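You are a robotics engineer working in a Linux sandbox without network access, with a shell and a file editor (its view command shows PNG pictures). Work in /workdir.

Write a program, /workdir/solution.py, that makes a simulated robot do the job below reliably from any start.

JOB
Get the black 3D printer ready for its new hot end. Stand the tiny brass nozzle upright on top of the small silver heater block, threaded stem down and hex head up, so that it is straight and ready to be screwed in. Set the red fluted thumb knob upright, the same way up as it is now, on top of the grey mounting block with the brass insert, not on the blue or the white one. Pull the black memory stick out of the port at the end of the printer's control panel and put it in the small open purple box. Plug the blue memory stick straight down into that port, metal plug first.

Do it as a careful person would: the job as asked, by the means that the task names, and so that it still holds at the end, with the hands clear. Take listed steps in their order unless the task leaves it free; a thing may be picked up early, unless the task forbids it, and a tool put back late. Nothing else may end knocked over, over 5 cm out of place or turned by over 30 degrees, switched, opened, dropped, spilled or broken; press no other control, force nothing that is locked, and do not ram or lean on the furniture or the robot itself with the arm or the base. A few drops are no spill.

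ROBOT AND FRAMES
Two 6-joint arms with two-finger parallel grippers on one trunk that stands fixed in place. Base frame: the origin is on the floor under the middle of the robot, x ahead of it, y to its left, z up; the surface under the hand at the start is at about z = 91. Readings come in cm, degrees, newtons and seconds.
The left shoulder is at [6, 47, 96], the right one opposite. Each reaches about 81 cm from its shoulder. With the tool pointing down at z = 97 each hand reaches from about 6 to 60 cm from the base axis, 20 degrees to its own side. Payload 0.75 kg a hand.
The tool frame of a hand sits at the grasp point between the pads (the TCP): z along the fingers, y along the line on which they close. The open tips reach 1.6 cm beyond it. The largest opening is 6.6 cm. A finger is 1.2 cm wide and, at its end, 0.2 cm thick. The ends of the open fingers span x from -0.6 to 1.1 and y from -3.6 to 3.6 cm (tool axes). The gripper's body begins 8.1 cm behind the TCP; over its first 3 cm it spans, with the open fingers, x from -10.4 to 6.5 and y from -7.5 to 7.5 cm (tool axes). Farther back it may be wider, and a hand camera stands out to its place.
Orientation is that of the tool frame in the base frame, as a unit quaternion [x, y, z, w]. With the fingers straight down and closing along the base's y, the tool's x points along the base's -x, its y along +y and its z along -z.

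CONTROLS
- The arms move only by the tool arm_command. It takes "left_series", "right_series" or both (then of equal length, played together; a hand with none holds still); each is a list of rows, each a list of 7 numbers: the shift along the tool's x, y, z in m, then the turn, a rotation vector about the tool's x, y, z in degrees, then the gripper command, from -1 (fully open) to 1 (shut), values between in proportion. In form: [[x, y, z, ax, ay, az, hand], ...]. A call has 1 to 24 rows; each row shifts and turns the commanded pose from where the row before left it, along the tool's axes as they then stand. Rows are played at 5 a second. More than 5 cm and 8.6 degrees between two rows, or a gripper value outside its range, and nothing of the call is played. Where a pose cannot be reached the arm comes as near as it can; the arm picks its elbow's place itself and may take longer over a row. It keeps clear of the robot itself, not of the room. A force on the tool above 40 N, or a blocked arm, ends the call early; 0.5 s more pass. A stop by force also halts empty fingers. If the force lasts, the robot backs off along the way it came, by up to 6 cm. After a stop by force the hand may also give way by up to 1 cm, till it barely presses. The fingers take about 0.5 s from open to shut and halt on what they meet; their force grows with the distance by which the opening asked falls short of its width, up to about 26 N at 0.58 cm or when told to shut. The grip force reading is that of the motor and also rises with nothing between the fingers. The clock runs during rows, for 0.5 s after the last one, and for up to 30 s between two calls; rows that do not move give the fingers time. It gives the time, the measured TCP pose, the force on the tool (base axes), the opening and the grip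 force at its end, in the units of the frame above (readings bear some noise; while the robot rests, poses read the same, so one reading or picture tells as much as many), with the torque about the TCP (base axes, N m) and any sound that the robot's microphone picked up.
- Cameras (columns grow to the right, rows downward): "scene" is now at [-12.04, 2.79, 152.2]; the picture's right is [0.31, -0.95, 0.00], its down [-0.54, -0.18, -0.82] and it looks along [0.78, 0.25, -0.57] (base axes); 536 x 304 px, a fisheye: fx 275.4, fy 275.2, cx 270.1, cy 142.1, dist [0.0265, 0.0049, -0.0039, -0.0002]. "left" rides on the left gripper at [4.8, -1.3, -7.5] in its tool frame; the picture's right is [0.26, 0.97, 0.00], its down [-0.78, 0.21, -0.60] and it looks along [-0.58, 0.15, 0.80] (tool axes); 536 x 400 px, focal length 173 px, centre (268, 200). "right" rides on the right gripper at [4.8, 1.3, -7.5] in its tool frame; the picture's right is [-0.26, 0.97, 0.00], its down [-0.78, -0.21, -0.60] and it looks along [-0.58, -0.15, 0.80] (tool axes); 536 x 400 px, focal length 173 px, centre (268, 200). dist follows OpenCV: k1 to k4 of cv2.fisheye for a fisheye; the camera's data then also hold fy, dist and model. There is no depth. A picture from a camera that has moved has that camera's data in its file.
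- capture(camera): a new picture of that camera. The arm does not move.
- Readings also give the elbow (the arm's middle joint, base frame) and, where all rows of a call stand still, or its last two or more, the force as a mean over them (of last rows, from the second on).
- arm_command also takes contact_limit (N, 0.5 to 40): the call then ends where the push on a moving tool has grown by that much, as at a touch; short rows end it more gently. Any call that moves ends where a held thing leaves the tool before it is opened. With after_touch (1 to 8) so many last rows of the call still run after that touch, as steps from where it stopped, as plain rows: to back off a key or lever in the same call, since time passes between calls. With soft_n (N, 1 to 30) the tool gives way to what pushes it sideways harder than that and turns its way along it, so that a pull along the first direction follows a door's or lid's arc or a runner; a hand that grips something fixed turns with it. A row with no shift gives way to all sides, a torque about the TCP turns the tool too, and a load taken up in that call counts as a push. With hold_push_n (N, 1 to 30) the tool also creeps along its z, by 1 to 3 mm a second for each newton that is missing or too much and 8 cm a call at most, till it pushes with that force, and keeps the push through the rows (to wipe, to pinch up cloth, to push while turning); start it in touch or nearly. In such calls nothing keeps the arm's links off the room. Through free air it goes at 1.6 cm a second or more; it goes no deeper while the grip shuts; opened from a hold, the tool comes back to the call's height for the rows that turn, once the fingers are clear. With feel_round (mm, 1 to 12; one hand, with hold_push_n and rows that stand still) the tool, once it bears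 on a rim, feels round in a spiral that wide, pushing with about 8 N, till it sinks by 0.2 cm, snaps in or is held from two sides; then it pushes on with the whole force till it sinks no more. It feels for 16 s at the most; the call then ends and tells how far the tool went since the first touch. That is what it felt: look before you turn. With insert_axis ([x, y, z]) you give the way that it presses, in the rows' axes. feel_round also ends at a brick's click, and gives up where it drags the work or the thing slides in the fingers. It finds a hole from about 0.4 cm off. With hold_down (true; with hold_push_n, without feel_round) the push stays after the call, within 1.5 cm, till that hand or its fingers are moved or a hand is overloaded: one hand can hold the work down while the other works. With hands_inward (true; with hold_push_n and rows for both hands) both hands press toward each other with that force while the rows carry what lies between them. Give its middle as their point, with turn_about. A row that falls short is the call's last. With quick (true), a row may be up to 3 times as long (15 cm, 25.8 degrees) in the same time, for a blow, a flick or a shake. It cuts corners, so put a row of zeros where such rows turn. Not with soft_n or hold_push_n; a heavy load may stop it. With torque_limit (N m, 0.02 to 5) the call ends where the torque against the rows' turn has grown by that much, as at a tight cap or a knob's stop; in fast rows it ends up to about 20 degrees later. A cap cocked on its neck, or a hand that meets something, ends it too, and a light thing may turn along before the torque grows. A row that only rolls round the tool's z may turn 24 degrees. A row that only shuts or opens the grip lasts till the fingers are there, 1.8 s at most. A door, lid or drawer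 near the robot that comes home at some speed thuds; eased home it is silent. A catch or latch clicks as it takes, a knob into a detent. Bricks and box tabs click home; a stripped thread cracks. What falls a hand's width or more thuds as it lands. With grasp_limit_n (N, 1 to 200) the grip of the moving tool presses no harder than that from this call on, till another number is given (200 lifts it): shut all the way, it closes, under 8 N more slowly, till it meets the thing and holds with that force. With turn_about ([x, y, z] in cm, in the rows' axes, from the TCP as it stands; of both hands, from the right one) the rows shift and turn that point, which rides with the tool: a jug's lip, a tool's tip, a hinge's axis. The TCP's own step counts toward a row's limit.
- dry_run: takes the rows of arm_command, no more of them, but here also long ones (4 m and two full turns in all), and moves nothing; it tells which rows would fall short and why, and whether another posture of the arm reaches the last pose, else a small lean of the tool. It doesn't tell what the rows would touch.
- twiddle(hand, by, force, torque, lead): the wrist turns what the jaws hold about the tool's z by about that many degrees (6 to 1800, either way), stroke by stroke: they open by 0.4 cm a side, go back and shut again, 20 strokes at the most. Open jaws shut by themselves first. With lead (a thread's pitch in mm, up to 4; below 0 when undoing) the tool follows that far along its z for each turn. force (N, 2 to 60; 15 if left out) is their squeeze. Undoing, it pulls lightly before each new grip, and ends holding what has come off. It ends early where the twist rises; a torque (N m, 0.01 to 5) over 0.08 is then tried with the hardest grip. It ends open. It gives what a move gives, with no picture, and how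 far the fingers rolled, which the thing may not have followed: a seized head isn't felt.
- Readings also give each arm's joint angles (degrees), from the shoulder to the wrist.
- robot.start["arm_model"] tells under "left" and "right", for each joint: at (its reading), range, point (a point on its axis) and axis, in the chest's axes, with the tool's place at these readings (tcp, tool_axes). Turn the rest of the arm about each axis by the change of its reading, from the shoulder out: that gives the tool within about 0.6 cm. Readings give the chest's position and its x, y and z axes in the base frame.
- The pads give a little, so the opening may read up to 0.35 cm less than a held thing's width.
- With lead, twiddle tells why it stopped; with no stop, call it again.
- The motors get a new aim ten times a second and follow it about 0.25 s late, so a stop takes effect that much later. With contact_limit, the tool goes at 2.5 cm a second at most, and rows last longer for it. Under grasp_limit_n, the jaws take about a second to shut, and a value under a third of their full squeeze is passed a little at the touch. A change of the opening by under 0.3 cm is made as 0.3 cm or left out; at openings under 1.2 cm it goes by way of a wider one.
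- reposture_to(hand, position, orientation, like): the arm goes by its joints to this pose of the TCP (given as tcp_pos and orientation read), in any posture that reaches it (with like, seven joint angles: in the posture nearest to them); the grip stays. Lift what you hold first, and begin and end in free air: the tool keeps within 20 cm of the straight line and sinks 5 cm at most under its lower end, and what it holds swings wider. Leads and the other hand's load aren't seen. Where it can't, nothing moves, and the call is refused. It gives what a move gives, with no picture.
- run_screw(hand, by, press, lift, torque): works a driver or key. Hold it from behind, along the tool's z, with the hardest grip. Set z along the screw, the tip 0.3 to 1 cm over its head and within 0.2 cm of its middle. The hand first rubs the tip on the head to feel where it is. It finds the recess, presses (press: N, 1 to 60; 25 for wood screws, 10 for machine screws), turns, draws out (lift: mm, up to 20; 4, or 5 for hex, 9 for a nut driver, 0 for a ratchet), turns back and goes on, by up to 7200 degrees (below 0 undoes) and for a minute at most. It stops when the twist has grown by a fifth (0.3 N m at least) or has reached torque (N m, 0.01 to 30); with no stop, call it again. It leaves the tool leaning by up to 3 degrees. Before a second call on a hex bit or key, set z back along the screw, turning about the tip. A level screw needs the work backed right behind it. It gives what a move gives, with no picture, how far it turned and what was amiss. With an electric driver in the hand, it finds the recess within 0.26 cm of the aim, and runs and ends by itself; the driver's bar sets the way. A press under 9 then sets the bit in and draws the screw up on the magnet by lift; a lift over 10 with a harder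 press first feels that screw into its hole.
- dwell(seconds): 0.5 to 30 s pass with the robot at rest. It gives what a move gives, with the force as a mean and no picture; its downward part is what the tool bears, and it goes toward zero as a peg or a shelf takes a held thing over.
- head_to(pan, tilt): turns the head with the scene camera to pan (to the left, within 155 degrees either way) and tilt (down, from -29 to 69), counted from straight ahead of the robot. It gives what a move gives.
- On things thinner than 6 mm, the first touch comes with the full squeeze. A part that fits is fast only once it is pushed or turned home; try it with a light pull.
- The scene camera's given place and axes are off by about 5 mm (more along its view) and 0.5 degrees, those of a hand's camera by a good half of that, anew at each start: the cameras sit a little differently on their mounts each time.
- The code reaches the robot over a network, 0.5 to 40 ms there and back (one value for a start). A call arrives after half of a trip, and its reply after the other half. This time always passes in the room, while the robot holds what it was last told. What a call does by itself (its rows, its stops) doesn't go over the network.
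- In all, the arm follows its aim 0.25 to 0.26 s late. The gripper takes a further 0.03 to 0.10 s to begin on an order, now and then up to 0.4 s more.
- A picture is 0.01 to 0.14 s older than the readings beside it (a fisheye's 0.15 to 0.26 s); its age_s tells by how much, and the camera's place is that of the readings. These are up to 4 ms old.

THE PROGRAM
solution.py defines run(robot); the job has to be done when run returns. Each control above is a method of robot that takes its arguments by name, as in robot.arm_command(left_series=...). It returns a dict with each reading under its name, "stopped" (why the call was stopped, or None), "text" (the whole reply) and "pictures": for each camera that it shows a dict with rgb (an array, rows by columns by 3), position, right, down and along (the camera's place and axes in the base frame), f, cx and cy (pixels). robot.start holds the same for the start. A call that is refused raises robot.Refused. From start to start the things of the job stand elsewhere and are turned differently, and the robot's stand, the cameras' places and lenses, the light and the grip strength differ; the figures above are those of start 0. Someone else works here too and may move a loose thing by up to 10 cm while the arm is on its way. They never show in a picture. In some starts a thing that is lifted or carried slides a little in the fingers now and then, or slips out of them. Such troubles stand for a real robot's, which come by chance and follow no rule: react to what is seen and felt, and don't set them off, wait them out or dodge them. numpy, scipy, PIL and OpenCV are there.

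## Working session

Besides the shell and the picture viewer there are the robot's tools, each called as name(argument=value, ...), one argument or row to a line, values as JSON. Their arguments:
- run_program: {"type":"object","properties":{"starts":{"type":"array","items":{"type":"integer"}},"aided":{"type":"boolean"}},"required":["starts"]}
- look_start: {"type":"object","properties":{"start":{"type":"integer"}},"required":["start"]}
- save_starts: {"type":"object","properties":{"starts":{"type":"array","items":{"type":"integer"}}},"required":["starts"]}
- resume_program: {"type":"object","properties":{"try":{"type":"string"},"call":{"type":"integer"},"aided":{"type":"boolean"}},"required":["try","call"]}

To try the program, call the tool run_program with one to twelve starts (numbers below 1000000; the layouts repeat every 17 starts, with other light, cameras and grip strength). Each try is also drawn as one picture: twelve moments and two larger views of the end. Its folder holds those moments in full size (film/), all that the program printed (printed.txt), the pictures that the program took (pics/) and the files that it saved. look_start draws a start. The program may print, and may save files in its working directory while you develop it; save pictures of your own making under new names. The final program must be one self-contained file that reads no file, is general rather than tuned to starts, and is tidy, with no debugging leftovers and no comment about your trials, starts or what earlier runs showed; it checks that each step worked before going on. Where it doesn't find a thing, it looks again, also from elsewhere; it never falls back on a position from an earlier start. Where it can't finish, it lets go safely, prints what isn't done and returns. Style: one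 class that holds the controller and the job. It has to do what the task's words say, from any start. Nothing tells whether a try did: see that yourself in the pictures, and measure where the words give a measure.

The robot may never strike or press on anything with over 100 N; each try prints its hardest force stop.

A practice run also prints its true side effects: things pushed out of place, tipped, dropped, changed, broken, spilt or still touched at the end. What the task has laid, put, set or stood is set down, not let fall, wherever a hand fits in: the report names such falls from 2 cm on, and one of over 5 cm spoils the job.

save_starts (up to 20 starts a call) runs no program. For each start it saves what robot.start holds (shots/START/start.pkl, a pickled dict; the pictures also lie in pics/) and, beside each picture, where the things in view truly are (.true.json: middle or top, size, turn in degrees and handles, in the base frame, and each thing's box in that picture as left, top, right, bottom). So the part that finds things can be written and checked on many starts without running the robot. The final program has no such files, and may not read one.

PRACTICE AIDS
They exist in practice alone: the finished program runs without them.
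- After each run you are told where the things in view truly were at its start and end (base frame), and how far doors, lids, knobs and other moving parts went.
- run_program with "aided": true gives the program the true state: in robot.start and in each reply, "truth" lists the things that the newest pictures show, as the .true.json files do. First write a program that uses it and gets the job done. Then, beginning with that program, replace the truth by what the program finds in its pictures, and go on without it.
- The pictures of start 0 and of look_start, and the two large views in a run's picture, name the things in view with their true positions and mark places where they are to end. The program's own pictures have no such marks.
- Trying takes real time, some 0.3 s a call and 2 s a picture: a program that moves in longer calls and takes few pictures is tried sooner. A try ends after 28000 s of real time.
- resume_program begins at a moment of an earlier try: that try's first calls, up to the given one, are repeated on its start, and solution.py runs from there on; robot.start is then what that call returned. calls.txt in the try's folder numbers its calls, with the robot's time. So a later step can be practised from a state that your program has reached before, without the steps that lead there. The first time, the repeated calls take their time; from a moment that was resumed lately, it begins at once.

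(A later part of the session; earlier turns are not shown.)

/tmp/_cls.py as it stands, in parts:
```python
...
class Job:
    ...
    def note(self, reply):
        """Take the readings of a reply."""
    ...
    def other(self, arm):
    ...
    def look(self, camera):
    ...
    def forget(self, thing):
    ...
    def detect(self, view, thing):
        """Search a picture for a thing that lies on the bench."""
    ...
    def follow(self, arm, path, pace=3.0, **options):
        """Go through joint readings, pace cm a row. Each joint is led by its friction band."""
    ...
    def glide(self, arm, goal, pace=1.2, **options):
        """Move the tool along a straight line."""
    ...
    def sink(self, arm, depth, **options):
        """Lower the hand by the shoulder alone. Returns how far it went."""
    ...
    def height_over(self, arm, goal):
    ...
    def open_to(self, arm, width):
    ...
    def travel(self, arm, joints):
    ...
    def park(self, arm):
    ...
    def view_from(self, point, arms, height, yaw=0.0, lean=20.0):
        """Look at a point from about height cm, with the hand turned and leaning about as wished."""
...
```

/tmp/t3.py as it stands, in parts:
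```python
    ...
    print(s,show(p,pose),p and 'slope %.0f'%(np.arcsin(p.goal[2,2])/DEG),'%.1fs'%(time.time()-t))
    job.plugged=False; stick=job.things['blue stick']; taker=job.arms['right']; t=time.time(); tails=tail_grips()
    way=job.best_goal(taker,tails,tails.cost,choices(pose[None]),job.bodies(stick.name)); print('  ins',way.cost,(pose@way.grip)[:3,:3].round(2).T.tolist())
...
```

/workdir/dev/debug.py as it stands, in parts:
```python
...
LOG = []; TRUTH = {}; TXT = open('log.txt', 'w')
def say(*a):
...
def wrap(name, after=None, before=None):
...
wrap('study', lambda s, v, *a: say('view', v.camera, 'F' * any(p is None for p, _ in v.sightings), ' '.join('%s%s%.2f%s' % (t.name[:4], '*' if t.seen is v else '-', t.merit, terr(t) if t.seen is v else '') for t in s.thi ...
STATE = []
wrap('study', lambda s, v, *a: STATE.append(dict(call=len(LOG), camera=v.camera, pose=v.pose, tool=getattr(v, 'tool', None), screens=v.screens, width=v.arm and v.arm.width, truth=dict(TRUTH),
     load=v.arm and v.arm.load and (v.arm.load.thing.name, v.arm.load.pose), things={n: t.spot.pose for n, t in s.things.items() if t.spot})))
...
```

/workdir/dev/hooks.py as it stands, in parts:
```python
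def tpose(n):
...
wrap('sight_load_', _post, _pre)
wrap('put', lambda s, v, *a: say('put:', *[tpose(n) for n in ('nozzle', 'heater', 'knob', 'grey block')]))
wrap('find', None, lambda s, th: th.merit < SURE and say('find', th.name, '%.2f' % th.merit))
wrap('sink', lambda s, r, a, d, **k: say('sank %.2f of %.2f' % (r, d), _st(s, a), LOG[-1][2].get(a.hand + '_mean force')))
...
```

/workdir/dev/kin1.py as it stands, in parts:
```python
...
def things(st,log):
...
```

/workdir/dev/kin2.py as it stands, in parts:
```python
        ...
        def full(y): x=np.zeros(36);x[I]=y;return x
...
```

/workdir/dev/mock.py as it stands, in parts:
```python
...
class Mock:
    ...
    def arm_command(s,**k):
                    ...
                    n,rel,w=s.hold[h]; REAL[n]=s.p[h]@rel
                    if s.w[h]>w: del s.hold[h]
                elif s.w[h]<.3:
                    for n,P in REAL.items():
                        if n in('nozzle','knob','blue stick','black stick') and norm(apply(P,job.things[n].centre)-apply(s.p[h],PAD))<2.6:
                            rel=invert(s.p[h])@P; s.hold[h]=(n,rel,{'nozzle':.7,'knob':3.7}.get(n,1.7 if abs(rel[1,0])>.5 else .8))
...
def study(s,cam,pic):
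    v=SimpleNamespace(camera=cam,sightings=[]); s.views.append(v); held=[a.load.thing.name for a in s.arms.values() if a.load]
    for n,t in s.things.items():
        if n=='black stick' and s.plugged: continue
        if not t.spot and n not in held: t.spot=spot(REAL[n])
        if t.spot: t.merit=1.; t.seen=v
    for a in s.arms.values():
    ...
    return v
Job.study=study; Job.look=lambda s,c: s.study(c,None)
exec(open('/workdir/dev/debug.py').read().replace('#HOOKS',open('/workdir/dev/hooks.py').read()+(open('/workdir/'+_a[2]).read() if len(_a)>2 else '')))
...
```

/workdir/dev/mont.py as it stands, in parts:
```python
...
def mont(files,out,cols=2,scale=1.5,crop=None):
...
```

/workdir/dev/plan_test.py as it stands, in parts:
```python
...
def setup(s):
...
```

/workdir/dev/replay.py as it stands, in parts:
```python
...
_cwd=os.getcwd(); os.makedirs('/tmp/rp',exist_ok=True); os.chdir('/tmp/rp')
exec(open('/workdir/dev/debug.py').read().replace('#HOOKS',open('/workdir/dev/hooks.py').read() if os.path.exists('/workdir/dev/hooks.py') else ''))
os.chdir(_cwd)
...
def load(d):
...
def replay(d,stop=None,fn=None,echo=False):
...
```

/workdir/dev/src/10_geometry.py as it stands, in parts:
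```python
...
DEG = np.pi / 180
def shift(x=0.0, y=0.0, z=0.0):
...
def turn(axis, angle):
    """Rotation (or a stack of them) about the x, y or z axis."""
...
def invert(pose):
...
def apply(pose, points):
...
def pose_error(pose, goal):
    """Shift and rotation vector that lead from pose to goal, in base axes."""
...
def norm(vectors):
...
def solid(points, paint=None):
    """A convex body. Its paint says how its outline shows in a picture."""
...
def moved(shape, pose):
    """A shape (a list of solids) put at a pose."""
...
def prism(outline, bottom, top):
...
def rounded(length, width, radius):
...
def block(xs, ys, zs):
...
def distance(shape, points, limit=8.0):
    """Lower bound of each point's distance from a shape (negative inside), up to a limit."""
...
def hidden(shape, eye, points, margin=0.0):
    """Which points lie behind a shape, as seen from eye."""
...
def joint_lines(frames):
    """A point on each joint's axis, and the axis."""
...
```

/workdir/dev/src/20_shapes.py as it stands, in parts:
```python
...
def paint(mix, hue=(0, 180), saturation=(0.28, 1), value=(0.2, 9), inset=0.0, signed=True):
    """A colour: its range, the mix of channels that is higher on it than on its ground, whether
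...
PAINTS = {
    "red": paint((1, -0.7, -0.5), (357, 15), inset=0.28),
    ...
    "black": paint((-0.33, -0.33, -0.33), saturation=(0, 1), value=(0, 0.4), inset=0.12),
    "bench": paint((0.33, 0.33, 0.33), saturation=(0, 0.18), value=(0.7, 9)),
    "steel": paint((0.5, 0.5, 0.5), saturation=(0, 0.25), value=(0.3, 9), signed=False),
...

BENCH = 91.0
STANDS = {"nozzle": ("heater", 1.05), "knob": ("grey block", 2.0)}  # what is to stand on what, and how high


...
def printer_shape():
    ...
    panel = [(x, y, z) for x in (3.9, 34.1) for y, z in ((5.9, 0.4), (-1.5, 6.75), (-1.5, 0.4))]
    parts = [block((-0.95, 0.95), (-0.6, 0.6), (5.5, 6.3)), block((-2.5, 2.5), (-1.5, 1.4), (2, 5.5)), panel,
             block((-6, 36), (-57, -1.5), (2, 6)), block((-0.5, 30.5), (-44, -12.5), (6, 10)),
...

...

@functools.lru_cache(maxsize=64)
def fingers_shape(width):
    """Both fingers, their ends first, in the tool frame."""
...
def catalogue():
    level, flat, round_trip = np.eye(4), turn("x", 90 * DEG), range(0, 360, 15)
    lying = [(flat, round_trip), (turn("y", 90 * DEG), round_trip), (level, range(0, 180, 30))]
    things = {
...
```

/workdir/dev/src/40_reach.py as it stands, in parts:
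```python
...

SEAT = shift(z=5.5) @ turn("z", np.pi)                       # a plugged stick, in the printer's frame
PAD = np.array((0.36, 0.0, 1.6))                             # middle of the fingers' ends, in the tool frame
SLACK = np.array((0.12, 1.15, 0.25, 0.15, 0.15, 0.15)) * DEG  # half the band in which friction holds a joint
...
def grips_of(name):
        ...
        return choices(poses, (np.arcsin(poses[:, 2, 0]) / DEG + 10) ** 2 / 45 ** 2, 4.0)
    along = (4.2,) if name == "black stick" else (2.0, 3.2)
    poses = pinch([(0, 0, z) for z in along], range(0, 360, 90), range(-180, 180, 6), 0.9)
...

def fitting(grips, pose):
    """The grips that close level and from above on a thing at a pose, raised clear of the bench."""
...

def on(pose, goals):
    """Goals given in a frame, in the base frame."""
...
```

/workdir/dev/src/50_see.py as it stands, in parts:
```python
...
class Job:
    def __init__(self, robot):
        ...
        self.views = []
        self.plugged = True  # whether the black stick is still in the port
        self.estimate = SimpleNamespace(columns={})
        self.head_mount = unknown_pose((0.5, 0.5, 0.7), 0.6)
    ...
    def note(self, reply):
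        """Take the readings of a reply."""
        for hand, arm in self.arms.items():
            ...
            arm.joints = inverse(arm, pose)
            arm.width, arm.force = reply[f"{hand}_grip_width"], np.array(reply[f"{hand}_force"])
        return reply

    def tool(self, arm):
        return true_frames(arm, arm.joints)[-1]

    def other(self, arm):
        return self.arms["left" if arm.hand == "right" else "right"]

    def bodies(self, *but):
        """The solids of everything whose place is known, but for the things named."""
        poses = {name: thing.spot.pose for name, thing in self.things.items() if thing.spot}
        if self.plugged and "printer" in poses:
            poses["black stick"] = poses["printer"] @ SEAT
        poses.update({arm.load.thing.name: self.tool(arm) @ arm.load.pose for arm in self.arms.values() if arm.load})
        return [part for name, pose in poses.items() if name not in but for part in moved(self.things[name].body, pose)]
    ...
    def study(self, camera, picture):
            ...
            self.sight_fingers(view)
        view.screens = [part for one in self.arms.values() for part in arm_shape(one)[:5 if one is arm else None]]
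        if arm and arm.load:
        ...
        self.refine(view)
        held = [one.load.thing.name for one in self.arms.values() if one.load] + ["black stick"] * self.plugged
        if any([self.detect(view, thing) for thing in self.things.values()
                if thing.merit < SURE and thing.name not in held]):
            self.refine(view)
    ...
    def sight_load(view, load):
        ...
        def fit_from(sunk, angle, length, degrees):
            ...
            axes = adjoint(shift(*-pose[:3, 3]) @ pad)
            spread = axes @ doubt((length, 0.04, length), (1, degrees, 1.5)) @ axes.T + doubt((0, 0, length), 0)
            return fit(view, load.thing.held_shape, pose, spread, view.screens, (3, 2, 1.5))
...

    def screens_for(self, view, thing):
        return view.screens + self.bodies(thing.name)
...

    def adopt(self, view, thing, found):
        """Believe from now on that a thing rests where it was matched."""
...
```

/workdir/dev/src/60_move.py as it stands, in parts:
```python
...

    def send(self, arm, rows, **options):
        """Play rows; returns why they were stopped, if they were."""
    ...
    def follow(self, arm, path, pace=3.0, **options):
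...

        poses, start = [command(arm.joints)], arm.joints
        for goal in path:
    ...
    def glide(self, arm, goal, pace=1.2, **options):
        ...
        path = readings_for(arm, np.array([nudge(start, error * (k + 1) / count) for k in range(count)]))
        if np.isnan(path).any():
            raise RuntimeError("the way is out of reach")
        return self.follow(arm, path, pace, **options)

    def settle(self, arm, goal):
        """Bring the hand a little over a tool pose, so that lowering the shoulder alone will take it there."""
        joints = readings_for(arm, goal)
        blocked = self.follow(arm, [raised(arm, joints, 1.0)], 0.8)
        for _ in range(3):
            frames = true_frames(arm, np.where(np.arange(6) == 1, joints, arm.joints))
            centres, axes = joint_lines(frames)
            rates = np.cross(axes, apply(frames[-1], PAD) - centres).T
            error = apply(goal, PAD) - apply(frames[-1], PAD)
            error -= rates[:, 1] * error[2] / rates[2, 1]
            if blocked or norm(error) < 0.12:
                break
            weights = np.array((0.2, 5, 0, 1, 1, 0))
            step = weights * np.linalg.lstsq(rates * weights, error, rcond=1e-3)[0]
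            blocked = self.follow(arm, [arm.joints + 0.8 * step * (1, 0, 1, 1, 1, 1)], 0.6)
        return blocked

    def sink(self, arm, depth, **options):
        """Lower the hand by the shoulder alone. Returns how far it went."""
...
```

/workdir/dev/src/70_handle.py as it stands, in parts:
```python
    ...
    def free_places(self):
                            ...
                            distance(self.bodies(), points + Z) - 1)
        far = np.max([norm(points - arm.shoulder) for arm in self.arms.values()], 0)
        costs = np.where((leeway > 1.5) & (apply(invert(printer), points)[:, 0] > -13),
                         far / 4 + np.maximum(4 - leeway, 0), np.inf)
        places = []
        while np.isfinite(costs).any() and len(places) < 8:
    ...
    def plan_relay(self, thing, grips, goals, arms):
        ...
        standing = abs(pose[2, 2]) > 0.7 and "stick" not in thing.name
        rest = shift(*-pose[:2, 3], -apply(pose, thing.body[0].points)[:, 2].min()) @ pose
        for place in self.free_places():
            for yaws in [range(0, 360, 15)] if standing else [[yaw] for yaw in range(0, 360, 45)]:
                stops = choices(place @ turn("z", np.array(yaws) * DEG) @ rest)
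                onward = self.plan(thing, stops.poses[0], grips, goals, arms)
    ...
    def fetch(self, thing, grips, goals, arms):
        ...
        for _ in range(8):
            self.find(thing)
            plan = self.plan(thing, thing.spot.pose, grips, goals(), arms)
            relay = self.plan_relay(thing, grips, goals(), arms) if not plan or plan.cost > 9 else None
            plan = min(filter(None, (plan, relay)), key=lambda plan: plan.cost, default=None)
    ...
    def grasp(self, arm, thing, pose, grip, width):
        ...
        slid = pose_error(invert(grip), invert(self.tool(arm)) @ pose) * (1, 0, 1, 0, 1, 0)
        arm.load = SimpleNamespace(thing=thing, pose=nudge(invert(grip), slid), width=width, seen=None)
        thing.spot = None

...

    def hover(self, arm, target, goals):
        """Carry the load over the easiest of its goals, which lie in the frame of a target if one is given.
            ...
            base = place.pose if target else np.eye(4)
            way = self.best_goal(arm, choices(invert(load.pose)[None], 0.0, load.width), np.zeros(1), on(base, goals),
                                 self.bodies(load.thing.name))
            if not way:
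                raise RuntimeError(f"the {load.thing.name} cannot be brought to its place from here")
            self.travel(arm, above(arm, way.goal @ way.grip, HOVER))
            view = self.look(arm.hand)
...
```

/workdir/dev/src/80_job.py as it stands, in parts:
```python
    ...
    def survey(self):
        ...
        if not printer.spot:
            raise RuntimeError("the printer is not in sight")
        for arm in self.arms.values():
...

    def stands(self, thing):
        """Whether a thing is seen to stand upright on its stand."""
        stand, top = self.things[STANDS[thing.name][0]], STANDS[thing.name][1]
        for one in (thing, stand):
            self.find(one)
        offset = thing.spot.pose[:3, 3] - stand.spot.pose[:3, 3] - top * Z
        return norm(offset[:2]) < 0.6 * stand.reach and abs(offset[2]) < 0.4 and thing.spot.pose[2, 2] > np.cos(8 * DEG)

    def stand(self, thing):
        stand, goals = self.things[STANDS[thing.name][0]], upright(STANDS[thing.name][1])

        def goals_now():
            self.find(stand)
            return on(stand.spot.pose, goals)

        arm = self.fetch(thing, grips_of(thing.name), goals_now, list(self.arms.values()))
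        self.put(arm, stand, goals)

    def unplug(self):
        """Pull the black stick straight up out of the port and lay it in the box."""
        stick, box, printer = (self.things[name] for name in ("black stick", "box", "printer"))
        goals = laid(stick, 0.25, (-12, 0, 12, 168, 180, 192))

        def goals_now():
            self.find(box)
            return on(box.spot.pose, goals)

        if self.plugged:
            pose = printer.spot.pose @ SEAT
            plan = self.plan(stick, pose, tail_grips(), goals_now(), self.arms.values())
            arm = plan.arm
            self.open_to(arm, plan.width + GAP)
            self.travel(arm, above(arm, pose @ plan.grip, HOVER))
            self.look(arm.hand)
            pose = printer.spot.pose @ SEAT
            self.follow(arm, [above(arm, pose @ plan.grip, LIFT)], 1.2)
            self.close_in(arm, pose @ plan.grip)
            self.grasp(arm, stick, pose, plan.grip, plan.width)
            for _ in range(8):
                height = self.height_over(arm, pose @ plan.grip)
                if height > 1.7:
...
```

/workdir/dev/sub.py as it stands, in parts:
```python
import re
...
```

View /workdir/v/m.png

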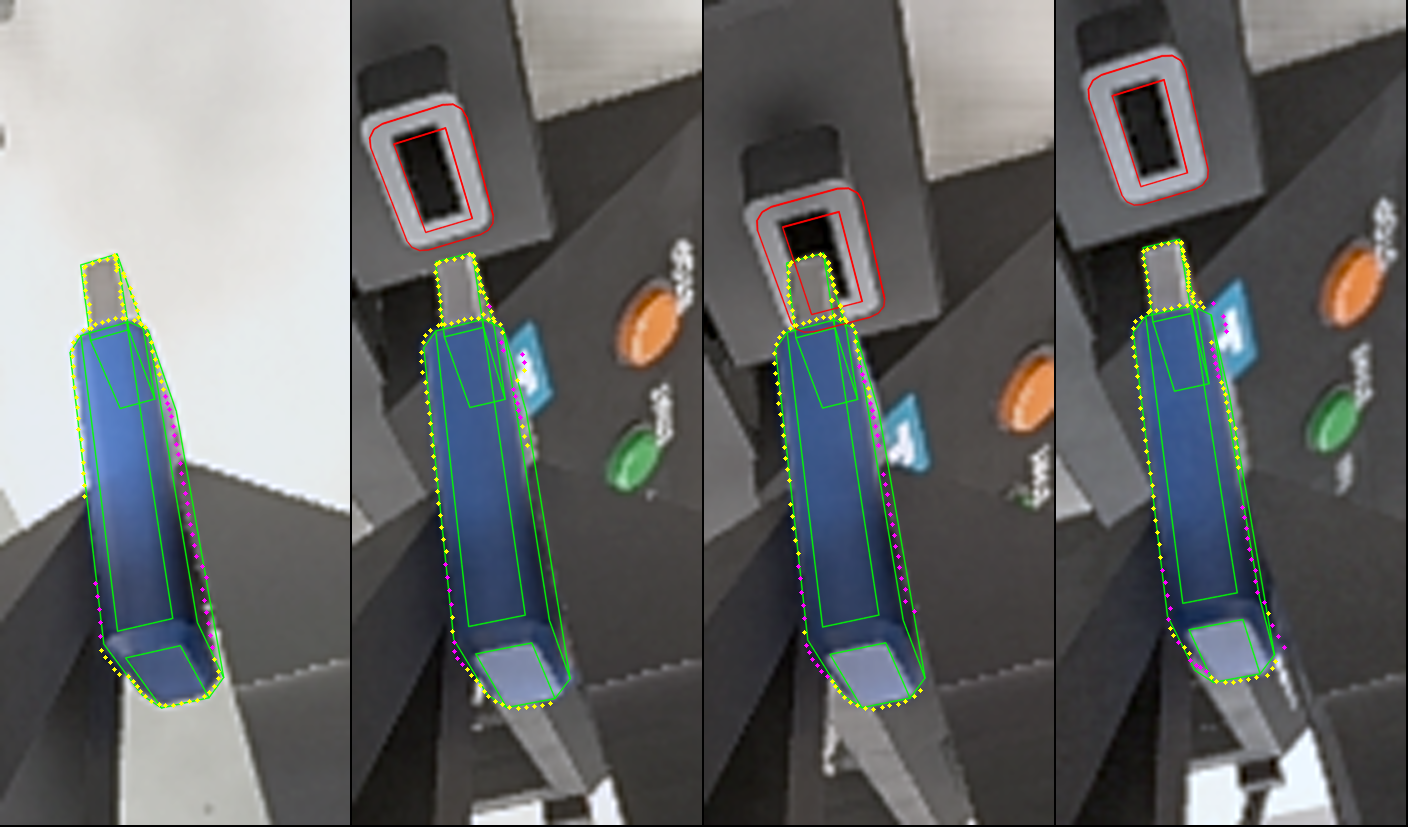

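```bash
cd /workdir && cat > /tmp/t7.py <<'E'
__name__='x'; exec(open('/workdir/dev/replay.py').read())
ims=[]
for d,calls in (('runs/010_start5',(29,37)),('runs/010_start8',(30,38)),('runs/011_start26',(46,54)),('runs/011_start8',(53,))):
    start,log=load(d)
    for c in calls:
        n,k,r=log[c-1]; p=r['pictures']['right']; v=make_view('right',p); v.pose=v.read
        t=[t for t in r['truth'] if 'purple' in t['name']][0]; px=np.clip(project(v,np.array(t['centre'])).astype(int),75,v.size-75)
        ims.append(p['rgb'][px[1]-75:px[1]+75,px[0]-75:px[0]+75,::-1].copy())
mont(ims,'/workdir/v/m.png',4,2.2)
E
python3 /tmp/t7.py
```

```text
(no output)
```

View /workdir/v/m.png

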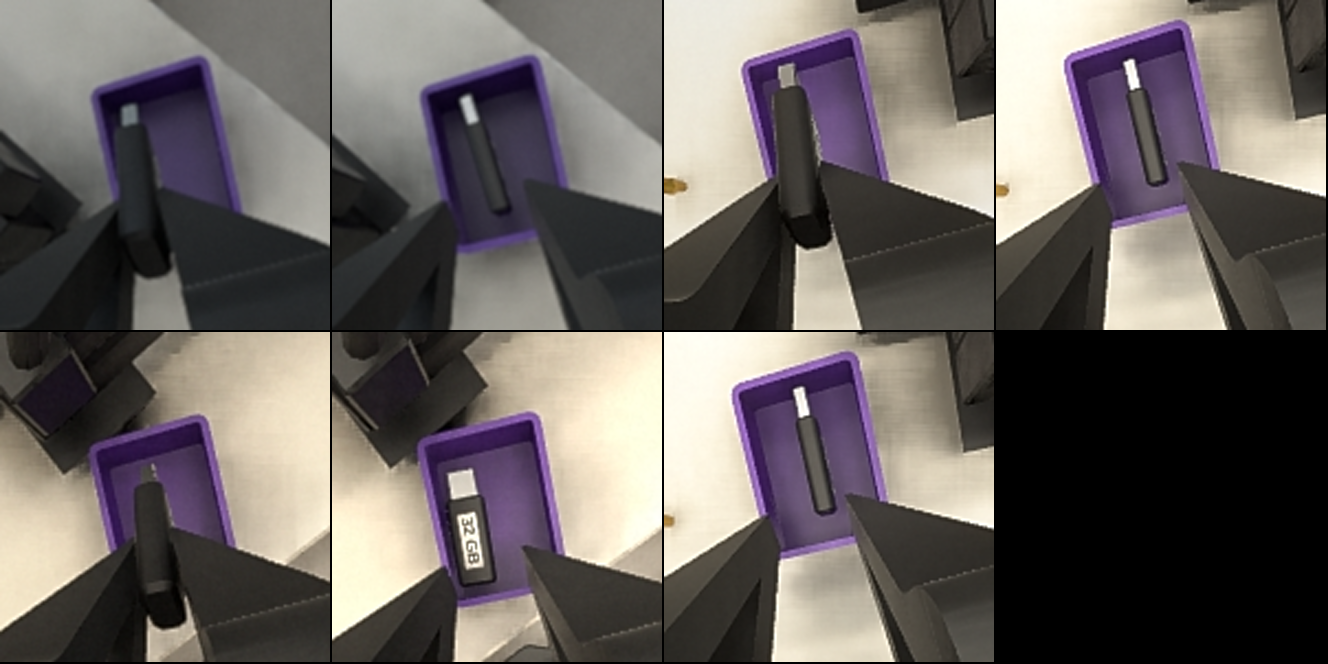

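```bash
cd /workdir && python3 - <<'E'
exec(open('/workdir/dev/sub.py').read())
# shapes
sub('20_shapes','''    "bench": paint(''','''    "silver": paint((0.33, 0.33, 0.33), saturation=(0, 0.35), value=(0.36, 9), inset=-0.1),
    "bench": paint(''')
sub('20_shapes','block((-0.95, 0.95), (-0.6, 0.6), (5.5, 6.3))','block((-0.95, 0.95), (-0.6, 0.6), (5.5, 6.4))')
sub('20_shapes','''@functools.lru_cache(maxsize=64)
def fingers_shape''','''def port_shape():
    """The bright ring round the port and the hole in it, in the frame of a stick that is plugged in."""
    return [solid(prism(rounded(2.0, 1.3, 0.25), DEPTH - 0.01, DEPTH), "silver"),
            solid(block((-0.7, 0.7), (-0.35, 0.35), (DEPTH, DEPTH + 0.01)), "black")]


@functools.lru_cache(maxsize=64)
def fingers_shape''')
sub('20_shapes','''BENCH = 91.0
''','''BENCH = 91.0
SEAT, DEPTH = shift(z=5.5) @ turn("z", np.pi), 1.0  # a plugged stick in the printer's frame, and how deep it sits
''')
sub('20_shapes',', (level, range(0, 180, 30))]',']')
sub('40_reach','''SEAT = shift(z=5.5) @ turn("z", np.pi)                       # a plugged stick, in the printer's frame
''','')
# reach
sub('40_reach','''def fitting(''','''def sharing(grips, arm, other, grip):
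    """Those of an arm's grips that leave room for another arm to take the thing by a grip."""
    fingers = [solid(np.vstack([shut.points, wide.points])) for shut, wide in zip(fingers_shape(0.8), fingers_shape(4.4))]
    finger = arm.finger_points + grips.width[:, None, None] / 2 * Y
    points = np.concatenate([finger, finger * (1, -1, 1), np.tile(arm.palm_points, (len(finger), 1, 1))], 1)
    gaps = distance(moved(fingers + other.palm, grip), apply(grips.poses, points).reshape(-1, 3))
    spare = (gaps.reshape(len(points), -1) - 0.2 * (PAD[2] - points[..., 2])).min(1)
    return select(choices(grips.poses, grips.cost + 25 * np.maximum(0.6 - spare, 0) ** 2, grips.width), spare > 0.1)


def fitting(''')
sub('40_reach','''def on(pose''','''def grounded(thing, pose):
    """A thing's pose, shifted so that it rests at the origin."""
    return shift(*-pose[:2, 3], -apply(pose, thing.body[0].points)[:, 2].min()) @ pose


def on(pose''')
sub('40_reach','(2.0, 3.2)','(1.7, 2.0, 3.2)')
# see
sub('50_see','''        self.plugged = True  # whether the black stick is still in the port
''','''        self.in_port = "black stick"
''')
sub('50_see','''        if self.plugged and "printer" in poses:
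            poses["black stick"] = poses["printer"] @ SEAT
''','''        if self.in_port and "printer" in poses:
            poses[self.in_port] = self.seat()
''')
sub('50_see','''    def bodies(self''','''    def seat(self):
        return self.things["printer"].spot.pose @ SEAT

    def holder(self, thing):
        return next((arm for arm in self.arms.values() if arm.load and arm.load.thing is thing), None)

    def bodies(self''')
sub('50_see','''        held = [one.load.thing.name for one in self.arms.values() if one.load] + ["black stick"] * self.plugged
        if any([self.detect(view, thing) for thing in self.things.values()
                if thing.merit < SURE and thing.name not in held]):''','''        if any([self.detect(view, thing) for thing in self.things.values()
                if thing.merit < SURE and thing.name != self.in_port and not self.holder(thing)]):''')
sub('50_see','''        """Take the readings of a reply."""''','''        """Take the readings of a reply. Fingers that have come together have lost their load."""''')
sub('50_see','''np.array(reply[f"{hand}_force"])
''','''np.array(reply[f"{hand}_force"])
        for arm in self.arms.values():
            if arm.load and arm.width < 0.3:
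                thing, arm.load = arm.load.thing, None
                self.lose(thing, self.tool(arm)[:3, 3])
                raise RuntimeError(f"the {thing.name} slipped out of the fingers")
''')
sub('50_see','''    def adopt(''','''    def lose(self, thing, point):
        """A thing has fallen from a point, and may lie any way up."""
        self.forget(thing)
        thing.last_place, thing.tumbled, thing.refuted = np.r_[point[:2], BENCH + 1], True, []

    def adopt(''')
sub('50_see','''self.arms.values()], 0)
        screens, best''','''self.arms.values()], 0)
        if thing.last_place is not None:
            allowed &= norm(self.grid - thing.last_place) < 28
        screens, best''')
sub('50_see','(1, degrees, 1.5)','(0.4, degrees, 0.4)')
sub('50_see','''    def screens_for(''','''    def sight_port(self, view):
        """The pose in which a stick will sit in the port, if the port shows and is empty."""
        screens = view.screens + self.bodies("printer", self.in_port)
        found = fit(view, port_shape(), self.seat(), doubt((0.3, 0.3, 0.01), (0.1, 0.1, 0.5)), screens, (5, 3, 2, 1.5))
        return found.pose if found and found.score > 0.65 else None

    def sight_plugged(self, view, stick):
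        """The pose of a stick in the port, where it may lean or sit too high."""
        screens = self.screens_for(view, stick)
        fits = [fit(view, stick.shape, shift(z=height) @ self.seat() @ turn("x", lean * DEG),
                    doubt((0.15, 0.2, 0.12), (3, 3, 3)), screens, (5, 3, 2, 1.5))
                for height in (0, 0.8) for lean in (0, -6, 6, -12, 12)]
        found = max(filter(None, fits), key=lambda found: found.support - 0.004 * found.strain, default=None)
        return found.pose if found and found.support > 0.45 else self.seat()

    def screens_for(''')
# move
put('60_move','send','''
    def send(self, arm, rows):
        """Play rows; returns why they were stopped, if they were."""
        for first in range(0, len(rows), 24):
            series = {f"{arm.hand}_series": [[*map(float, row), arm.grip] for row in rows[first:first + 24]]}
            reply = self.note(self.robot.arm_command(**series))
            if reply["stopped"]:
                return reply["stopped"]
        return None
''')
sub('60_move',', **options','',0)
sub('60_move','''        poses, start = [command''','''        if np.isnan(path).any():
            raise RuntimeError("the way is out of reach")
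        poses, start = [command''')
sub('60_move','''        if np.isnan(path).any():
            raise RuntimeError("the way is out of reach")
        return self.follow(arm, path, pace)''','''        return self.follow(arm, path, pace)''')
put('60_move','settle','''
    def settle(self, arm, goal):
        """Bring the hand a little over a tool pose, so that lowering the shoulder alone will take it there."""
        joints, point = readings_for(arm, goal), arm.load.pose[:3, 3] if arm.load else PAD
        blocked = self.follow(arm, [raised(arm, joints, 1.0)], 0.8)
        for _ in range(4):
            frames = true_frames(arm, np.where(np.arange(6) == 1, joints, arm.joints))
            centres, axes = joint_lines(frames)
            rates = np.cross(axes, apply(frames[-1], point) - centres).T
            error = apply(goal, point) - apply(frames[-1], point)
            error -= rates[:, 1] * error[2] / rates[2, 1]
            if blocked or norm(error) < (0.08 if arm.load else 0.12):
                break
            weights = np.array((0.2, 5, 0, 1, 1, 0))
            step = weights * np.linalg.lstsq(rates * weights, error, rcond=1e-3)[0]
            blocked = self.follow(arm, [arm.joints + 0.8 * step * (1, 0, 1, 1, 1, 1)], 0.6)
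        return blocked
''')
# handle
sub('70_handle','''        rest = shift(*-pose[:2, 3], -apply(pose, thing.body[0].points)[:, 2].min()) @ pose
''','')
sub('70_handle','np.array(yaws) * DEG) @ rest)','np.array(yaws) * DEG) @ grounded(thing, pose))')
sub('70_handle','''width=width, seen=None)''','''width=width,
                                   rest=grounded(thing, pose), seen=None)''')
open('/workdir/dev/src/70_handle.py','a').write('''
    def unload(self):
        """Put whatever a hand still holds down on the bare bench."""
        for arm in self.arms.values():
            if arm.load:
                thing, headings = arm.load.thing, np.arange(0, 360, 30)
                rests = (laid(thing, 0, headings) if "stick" in thing.name
                         else choices(turn("z", headings * DEG) @ arm.load.rest))
                places = np.array(self.free_places())
                self.put(arm, None, choices((places[:, None] @ rests.poses).reshape(-1, 4, 4),
                                            np.add.outer(0.3 * np.arange(len(places)), rests.cost).ravel()))
''')
t=open('/workdir/dev/src/80_job.py').read()
head=t[:t.index('    def stands(')].replace('raise RuntimeError("the printer is not','raise LookupError("the printer is not')
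open('/workdir/dev/src/80_job.py','w').write(head+'''    def stands(self, thing):
        """Whether a thing is seen to stand upright on the middle of its stand."""
        stand, top = self.things[STANDS[thing.name][0]], STANDS[thing.name][1]
        for one in (thing, stand, thing, stand):
            self.find(one)
        if not thing.spot:
            return False
        offset = thing.spot.pose[:3, 3] - stand.spot.pose[:3, 3] - top * Z
        return norm(offset[:2]) < 0.45 * stand.reach and abs(offset[2]) < 0.4 and thing.spot.pose[2, 2] > np.cos(8 * DEG)

    def goals_on(self, target, goals):
        self.find(target)
        return on(target.spot.pose, goals)

    def stand(self, thing):
        """Stand a thing upright on its stand."""
        stand, goals = self.things[STANDS[thing.name][0]], upright(STANDS[thing.name][1])
        arm = self.holder(thing) or self.fetch(thing, grips_of(thing.name), lambda: self.goals_on(stand, goals),
                                               self.arms.values())
        self.put(arm, stand, goals)

    def port_grip(self):
        """The arm and the grip that bring a stick to the port most easily, even if it is held askew."""
        grips, obstacles, ways = tail_grips(), self.bodies("blue stick", "black stick"), []
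        for arm in self.arms.values():
            costs = grips.cost + sum(np.minimum(ease(arm, self.seat() @ turn("y", skew * DEG) @ grips.poses,
                                                     grips.width + GAP, obstacles), 30) for skew in (-7, 0, 7))
            ways.append((costs.min(), arm, grips.poses[costs.argmin()]))
        return min(ways, key=lambda way: way[0])[1:]

    def over_port(self, arm, grip):
        """Look at the port, ready to take what is in it."""
        self.open_to(arm, 3.6)
        self.travel(arm, above(arm, self.seat() @ grip, HOVER))
        return self.look(arm.hand)

    def take_plugged(self, arm, stick, pose, grip):
        """From over the port, grip the stick that sits there."""
        self.follow(arm, [above(arm, pose @ grip, LIFT)], 1.2)
        self.close_in(arm, pose @ grip)
        self.grasp(arm, stick, pose, grip, 0.9)
        self.in_port = None

    def pull(self, arm):
        """Draw the held stick straight up out of the port."""
        tool = self.tool(arm)
        for _ in range(8):
            self.sink(arm, -0.8)
            if self.height_over(arm, tool) > DEPTH + 0.4:
                return self.rise(arm, tool)
        self.in_port = arm.load.thing.name
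        self.leave_in_port(arm)
        raise RuntimeError("the stick does not come out")

    def leave_in_port(self, arm):
        stick = arm.load.thing
        self.let_go(arm)
        self.in_port, stick.spot = stick.name, None
        self.rise(arm, self.tool(arm))

    def stowed(self, stick):
        """Whether a stick is seen to lie in the box."""
        box, opening = self.things["box"], block(np.linspace(-3, 3, 25), np.linspace(-2, 2, 17), [2.56])
        for yaw in (0, 45) if stick.name != self.in_port else ():
            self.find(box)
            view = self.view_from(apply(box.spot.pose, box.centre), self.arms.values(), 11, yaw, 10)
            if view and box.seen is view:
                points = apply(box.spot.pose, opening)
                clear = in_sight(view, points) & ~hidden(self.screens_for(view, box) if False else view.screens, view.pose[:3, 3], points, 0.3)
                foreign = ~likeness(sample(view.image, project(view, points)[None]), PAINTS["purple"])[0]
                if np.mean(clear & foreign) > 0.08:
                    stick.spot, stick.merit = None, 1.0
                    return True
        stick.merit = min(stick.merit, 0.5) if stick.spot else 0.0
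        return False

    def stow(self, stick):
        """Pull a stick out of the port and lay it in the box."""
        box, goals, arm = self.things["box"], laid(stick, 0.25, (-12, 0, 12, 168, 180, 192)), self.holder(stick)
        if not arm and (stick.tumbled or stick.failed_grips):
            self.in_port = stick.name if self.sight_port(self.over_port(*self.port_grip())) is None else None
        if not arm and self.in_port:
            self.forget(stick)
            plan = self.plan(stick, self.seat(), tail_grips(), self.goals_on(box, goals), self.arms.values())
            arm, grip = (plan.arm, plan.grip) if plan else self.port_grip()
            self.over_port(arm, grip)
            self.take_plugged(arm, stick, self.seat(), grip)
            self.pull(arm)
        arm = arm or self.fetch(stick, grips_of(stick.name), lambda: self.goals_on(box, goals), self.arms.values())
        self.put(arm, box, goals)

    def meetings(self, taker, grip):
        """Poses of a stick in the air, over the open bench, at which an arm can take it by a grip."""
        places = apply(self.things["printer"].spot.pose, block((-12, -6, 0), (13, 19, 25, 31, 37), [14]))
        tools = pinch(places, range(0, 360, 30), range(0, 91, 15), 0.9)
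        tools = (tools[:, None] @ turn("z", np.array((0, 90, -90)) * DEG)).reshape(-1, 4, 4)
        joints, before = readings_for(taker, tools), readings_for(taker, tools @ shift(z=-8))
        tools = tools[(effort(taker, joints) < 4) & np.isfinite(effort(taker, before)) & (before[:, 1] < joints[:, 1])]
        costs = ease(taker, tools, np.full(len(tools), 4.4), self.bodies("blue stick"))
        return select(choices(tools @ invert(grip), costs), np.isfinite(costs))

    def hand_over(self, giver, taker, grip, meetings):
        """Pass a stick from one hand to the other."""
        load, stick = giver.load, giver.load.thing

        def sighted():
            self.look(giver.hand)
            stick.spot = place = spot(self.tool(giver) @ load.pose, 0.25, 3)
            self.look(taker.hand)
            stick.spot = None
            return place.pose

        self.look(giver.hand)
        way = self.way_to(giver, meetings)
        self.travel(giver, readings_for(giver, way.goal @ way.grip))
        self.open_to(taker, 4.4)
        self.travel(taker, raised(taker, readings_for(taker, self.tool(giver) @ load.pose @ grip @ shift(z=-8)), 2))
        self.follow(taker, [raised(taker, readings_for(taker, sighted() @ grip @ shift(z=-3.5)), 1.3)], 1.2)
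        pose = sighted()
        self.close_in(taker, pose @ grip)
        self.grasp(taker, stick, pose, grip, 0.9)
        giver.load = None
        self.open_to(giver, load.width + 1.8)
        self.glide(giver, self.tool(giver) @ shift(z=-6))

    def insert(self, arm):
        """Feed the plug into the port. Where it lands on the rim, see where it truly is and try again."""
        load, aim = arm.load, np.zeros(3)
        for _ in range(7):
            goal = self.hover(arm, self.things["printer"], choices((SEAT @ shift(z=DEPTH))[None]))
            self.follow(arm, [above(arm, goal @ invert(load.pose), LIFT)], 1.2)
            seat = self.sight_port(self.look(arm.hand))
            seat = self.seat() if seat is None else seat
            tool = shift(*aim + DEPTH * Z) @ seat @ invert(load.pose)
            self.settle(arm, tool)
            self.sink(arm, self.height_over(arm, tool) + 0.6)
            if self.height_over(arm, tool) < -0.3:
                self.lower(arm, shift(z=-DEPTH) @ tool)
            view = self.look(arm.hand)
            foot = (self.tool(arm) @ load.pose)[:3, 3]
            if foot[2] < seat[2, 3] + 0.45 * DEPTH:
                return self.leave_in_port(arm)
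            aim = (foot - on_level(view, project(view, foot), seat[2, 3] + DEPTH)) * (1, 1, 0)
            self.pull(arm)
        raise RuntimeError("the plug does not go into the port")

    def plugged(self, stick):
        """Whether a stick is seen to sit in the port, straight and right down."""
        if self.in_port != stick.name:
            return False
        view = self.over_port(*self.port_grip())
        if self.sight_port(view) is not None:
            self.in_port = None
            self.lose(stick, self.seat()[:3, 3])
            return False
        offset = invert(self.seat()) @ self.sight_plugged(view, stick)
        return offset[2, 3] < 0.45 * DEPTH and offset[2, 2] > np.cos(7 * DEG)

    def plug(self, stick):
        """Plug a stick in. The arm that reaches it on the bench hands it to the one that reaches the port."""
        taker, grip = self.port_grip()
        giver = self.other(taker)
        if self.in_port == stick.name:
            height = (invert(self.seat()) @ self.sight_plugged(self.over_port(taker, grip), stick))[2, 3]
            self.take_plugged(taker, stick, shift(z=height) @ self.seat(), grip)
            if height < 0.45 * DEPTH:
                return self.leave_in_port(taker)
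            self.pull(taker)
        elif self.in_port:
            raise LookupError("the port is not free")
        if not taker.load:
            meetings = self.meetings(taker, grip)
            self.park(taker)
            if not giver.load:
                self.fetch(stick, sharing(grips_of(stick.name), giver, taker, grip), lambda: meetings, [giver])
            self.hand_over(giver, taker, grip, meetings)
        self.park(giver)
        return self.insert(taker)

    def attempt(self, action, *things):
        """Run an action. Returns its result, or None after saying what went wrong."""
        try:
            return action(*things)
        except (RuntimeError, ValueError, self.robot.Refused) as trouble:
            print(f"Trouble: {trouble}.")
            return None

    def achieve(self, thing, holds, work):
        """Work on a thing until its step is seen to hold. Returns whether it does."""
        try:
            for count in range(6):
                if not self.holder(thing) and self.attempt(holds, thing):
                    return True
                self.attempt(work, thing)
                if count % 2:
                    self.attempt(self.unload)
            return not self.holder(thing) and self.attempt(holds, thing)
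        except LookupError as trouble:
            print(f"Trouble: {trouble}.")
            self.attempt(self.unload)
            return False

    def run(self):
        steps = (("nozzle", self.stands, self.stand, "stand the nozzle on the heater block"),
                 ("knob", self.stands, self.stand, "set the knob on the grey block"),
                 ("black stick", self.stowed, self.stow, "put the black stick in the box"),
                 ("blue stick", self.plugged, self.plug, "plug the blue stick in"))
        undone = [text for *_, text in steps]
        self.attempt(self.survey)
        for _ in range(2 if self.things["printer"].spot else 0):  # the second round checks that all still holds
            undone = [text for name, holds, work, text in steps if not self.achieve(self.things[name], holds, work)]
            for name in STANDS:
                self.things[name].merit = min(self.things[name].merit, 0.5)
        for arm in self.arms.values():
            self.attempt(self.unload)
            self.attempt(self.park, arm)
        print("Not done: " + "; ".join(undone) + "." if undone else "The printer is ready.")
'''.replace('self.screens_for(view, box) if False else view.screens','view.screens').replace('''        self.in_port = arm.load.thing.name
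        self.leave_in_port''','''        self.leave_in_port'''))
sub('80_job','raise LookupError("the printer is not','raise RuntimeError("the printer is not')
sub('70_handle','''            way = self.best_goal(arm, choices(invert(load.pose)[None], 0.0, load.width), np.zeros(1), on(base, goals),
                                 self.bodies(load.thing.name))
            if not way:
                raise RuntimeError(f"the {load.thing.name} cannot be brought to its place from here")
''','''            way = self.way_to(arm, on(base, goals))
''')
sub('70_handle','''    def hover(''','''    def way_to(self, arm, goals):
        """The easiest goal for an arm's load, as it is held."""
        load = arm.load
        way = self.best_goal(arm, choices(invert(load.pose)[None], 0.0, load.width), np.zeros(1), goals,
                             self.bodies(load.thing.name))
        if not way:
            raise RuntimeError(f"the {load.thing.name} cannot be brought to its place as it is held")
        return way

    def hover(''')
E
cat > /tmp/t8.py <<'E'
__name__='x'; exec(open('/workdir/dev/plan_test.py').read())
job=setup(0); job.in_port=None; taker,grip=job.port_grip(); giver=job.other(taker)
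g=sharing(grips_of('blue stick'),giver,taker,grip)
for w in (1.8,.9):
  for z in (1.7,2.0,3.2):
    c=(g.poses@shift(*PAD-.9*Z))[:,2,3]; k=(g.width==w)&(abs(c-z)<.01)&(g.poses[:,1 if w>1 else 0,2]<0)
    print(w,z,sorted({(round(a,2),round(b,1)) for a,b in zip(g.poses[k,2,2].tolist(),g.cost[k].tolist())}))
E
python3 /tmp/t8.py
```

```text
1.8 1.7 [(0.1, 3.2), (0.21, 0.2), (0.21, 3.3), (0.31, 0.0), (0.31, 0.3), (0.41, 0.0), (0.5, 0.0), (0.59, 0.0), (0.67, 0.0), (0.74, 0.0), (0.81, 0.0), (0.87, 0.0), (0.91, 0.0), (0.95, 0.0), (0.98, 0.0), (0.99, 0.0), (1.0, 0.0)]
1.8 2.0 [(0.21, 3.1), (0.31, 0.2), (0.31, 2.0), (0.41, 0.0), (0.41, 0.2), (0.5, 0.0), (0.59, 0.0), (0.67, 0.0), (0.74, 0.0), (0.81, 0.0), (0.87, 0.0), (0.91, 0.0), (0.95, 0.0), (0.98, 0.0), (0.99, 0.0), (1.0, 0.0)]
1.8 3.2 []
0.9 1.7 [(0.21, 4.8), (0.31, 0.4), (0.31, 1.3), (0.41, 0.1), (0.41, 0.5), (0.5, 0.2), (0.5, 0.6), (0.59, 0.2), (0.59, 0.6), (0.67, 0.0), (0.67, 0.5), (0.74, 0.1), (0.74, 0.4), (0.81, 0.3), (0.81, 0.5), (0.87, 0.7), (0.91, 1.2), (0.95, 1.6), (0.98, 0.7), (0.99, 0.1), (1.0, 0.1)]
0.9 2.0 [(0.31, 2.9), (0.31, 4.7), (0.41, 2.5), (0.41, 3.8), (0.5, 2.9), (0.5, 4.4), (0.59, 2.4), (0.59, 3.3), (0.67, 2.0), (0.67, 3.9), (0.74, 2.8), (0.74, 3.2), (0.81, 3.5), (0.81, 4.0), (0.87, 4.6), (0.91, 5.8), (0.95, 5.4), (0.98, 3.5), (0.99, 2.0), (1.0, 2.8)]
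0.9 3.2 []
```

```bash
cd /workdir && python3 - <<'E'
exec(open('/workdir/dev/sub.py').read())
sub('80_job','''        for one in (thing, stand, thing, stand):
            self.find(one)
''','''        self.find(thing)
        self.find(stand)
''')
sub('80_job','''                    stick.spot, stick.merit = None, 1.0
''','''                    self.forget(stick)
                    stick.merit = 1.0
''')
m='/workdir/dev/mock.py'
sub(m,"if n=='black stick' and s.plugged: continue","if n==s.in_port: continue")
sub(m,"Job.study=study;",'''Job.sight_port=lambda s,v: None if any(norm((REAL[n]-s.seat())[:3,3])<1.5 and not s.holder(s.things[n]) for n in ('black stick','blue stick')) else s.seat()
Job.sight_plugged=lambda s,v,t: s.seat()
Job.stowed=lambda s,t: norm((REAL['black stick']-REAL['box'])[:3,3])<4
Job.study=study;''')
sub(m,"v=SimpleNamespace(camera=cam,sightings=[]);","v=SimpleNamespace(camera=cam,sightings=[],pose=np.eye(4),screens=[]);")
sub(m,"if n in('nozzle','knob','blue stick','black stick') and","if n in('nozzle','knob','blue stick','black stick') and h not in s.hold and")
sub(m,"if s.w[h]>w: del s.hold[h]","""if s.w[h]>w:
                        del s.hold[h]
                        if n in STANDS and REAL[n][2,3]<93.5: REAL[n]=REAL[n].copy(); REAL[n][2,3]=BENCH+(STANDS[n][1] if norm((REAL[n]-REAL[STANDS[n][0]])[:2,3])<1 else 0); s.fix=n""")
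sub(m,"        if t.spot: t.merit=1.","        if t.spot and n in STANDS and t.merit<SURE: t.spot=spot(REAL[n])\n        if t.spot: t.merit=1.")
sub('/workdir/dev/debug.py',"STATE = []","STATE = []")
open('/workdir/dev/hooks.py','a').write('''
def _sticks(s, *a, **k): say('   truth:', tpose('black stick') if s.things['black stick'].merit < 1 else tpose('blue stick'))
wrap('leave_in_port', _sticks)
wrap('sight_port', lambda s, r, v: say('port', r is not None and ((r[:3, 3] - TRUTH.get('printer', {}).get('top', 0)), (r - s.seat())[:3, 3])))
wrap('sight_plugged', lambda s, r, v, t: say('plugged at', pose_error(s.seat(), r) * [1, 1, 1, 57, 57, 57], tpose(t.name)))
wrap('lower', lambda s, r, a, t: say('   lowered', tpose(a.load.thing.name)))
for _n in ('stands', 'stowed', 'plugged'): wrap(_n, lambda s, r, t, _n=_n: say('==', _n, t.name, r, tpose(t.name)))
for _n in ('stand', 'stow', 'plug', 'hand_over', 'insert', 'pull'): wrap(_n, None, lambda s, *a, _n=_n: say('====', _n))
_print = print
def print(*a, **k):
    if 'file' not in k: say('PRINT', *a); sys.exc_info()[0] and say(traceback.format_exc()[-700:])
    _print(*a, **k)
import sys
''')
sub('/workdir/dev/hooks.py',"wrap('put', lambda s, v, *a: say('put:', *[tpose(n) for n in ('nozzle', 'heater', 'knob', 'grey block')]))\n","")
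sub('/workdir/dev/debug.py',"wrap('study', lambda s, v, *a: STATE.append(dict(call=len(LOG), camera=v.camera, pose=v.pose, tool=getattr(v, 'tool', None), screens=v.screens, width=v.arm and v.arm.width,","wrap('study', lambda s, v, *a: hasattr(v, 'arm') and STATE.append(dict(call=len(LOG), camera=v.camera, pose=v.pose, tool=getattr(v, 'tool', None), screens=v.screens, width=v.arm and v.arm.width,")
E
sed -i 's/job.plugged=False/job.in_port=None/' /tmp/t3.py; for s in 8 5 0 9; do python3 dev/mock.py $s 2>&1 | tail -5 | cut -c1-200; done
cat > /tmp/t9.py <<'E'
__name__='x'; exec(open('/workdir/dev/replay.py').read())
job=Job(SimpleNamespace(start=pickle.load(open('/workdir/shots/0/start.pkl','rb'))))
for k in ('t8','26'):
    for v in pickle.load(open('/tmp/v_%s.pkl'%k,'rb')):
        if v.camera!='right': continue
        v.pose=v.p0; job.things['printer'].spot=spot(v.pr); scr=v.screens+(moved(job.things['blue stick'].body,v.t0@v.load) if v.load is not None else [])
        f=fit(v,port_shape(),job.seat(),doubt((.3,.3,.01),(.1,.1,.5)),scr,(5,3,2,1.5))
        print(k,v.call,f and ('score %.2f sup %.2f vis %.2f'%(f.score,f.support,f.visible),(f.pose-job.seat())[:3,3]))
    job.in_port='blue stick'; print(pose_error(job.seat(),job.sight_plugged(v,job.things['blue stick']))*[1,1,1,57,57,57])
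E
python3 /tmp/t9.py
```

```text
The printer is ready.
calls 111 views 36 cpu 10.3 {'printer': array([46. , -9.6, 91. ]), 'knob': array([54.96, 10.53, 93.  ]), 'box': array([39.2, -5.4, 91. ]), 'blue stick': array([46.01, -9.59, 95.62]), 'grey block': arr
The printer is ready.
calls 108 views 36 cpu 8.4 {'printer': array([ 51. , -34.6,  91. ]), 'knob': array([ 63.96, -11.12,  93.  ]), 'box': array([ 39.4, -34.7,  91. ]), 'blue stick': array([ 51.02, -34.6 ,  95.61]), 'grey 
The printer is ready.
calls 111 views 36 cpu 9.4 {'printer': array([46. , -9.6, 91. ]), 'knob': array([54.75, 23.92, 93.  ]), 'box': array([32.8,  1.3, 91. ]), 'blue stick': array([46.01, -9.59, 95.62]), 'grey block': arra
The printer is ready.
calls 112 views 36 cpu 7.3 {'printer': array([ 51. , -14.6,  91. ]), 'knob': array([59.57, -0.47, 93.  ]), 'box': array([ 38.9, -18.7,  91. ]), 'blue stick': array([ 51.01, -14.59,  95.61]), 'grey blo
t8 82 None
t8 87 ('score 0.93 sup 0.94 vis 1.00', array([-0.08, -0.04,  0.  ]))
t8 89 ('score 0.84 sup 0.93 vis 1.00', array([-0.13, -0.05,  0.  ]))
t8 91 ('score 0.85 sup 0.93 vis 0.78', array([-0.12, -0.09,  0.  ]))
t8 95 ('score 0.90 sup 0.94 vis 0.77', array([-0.11, -0.07,  0.  ]))
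t8 100 ('score 0.80 sup 0.92 vis 0.82', array([-0.1 , -0.06,  0.  ]))
t8 103 ('score 0.92 sup 0.93 vis 1.00', array([-0.09, -0.05,  0.  ]))
[ 0.  0.  0. -0. -0. -0.]
26 93 None
26 98 ('score 0.94 sup 0.94 vis 1.00', array([-0.08, -0.03,  0.  ]))
26 100 ('score 0.85 sup 0.92 vis 1.00', array([-0.1 , -0.03,  0.  ]))
26 103 ('score 0.87 sup 0.92 vis 0.79', array([-0.13, -0.04,  0.  ]))
26 107 ('score 0.91 sup 0.92 vis 0.72', array([-0.12, -0.06,  0.  ]))
26 112 ('score 0.86 sup 0.92 vis 0.78', array([-0.12, -0.06,  0.  ]))
26 115 ('score 0.42 sup 0.72 vis 1.00', array([-0.12, -0.06,  0.  ]))
[ 0.1  -0.05  0.82  0.34 -3.04  1.98]
```

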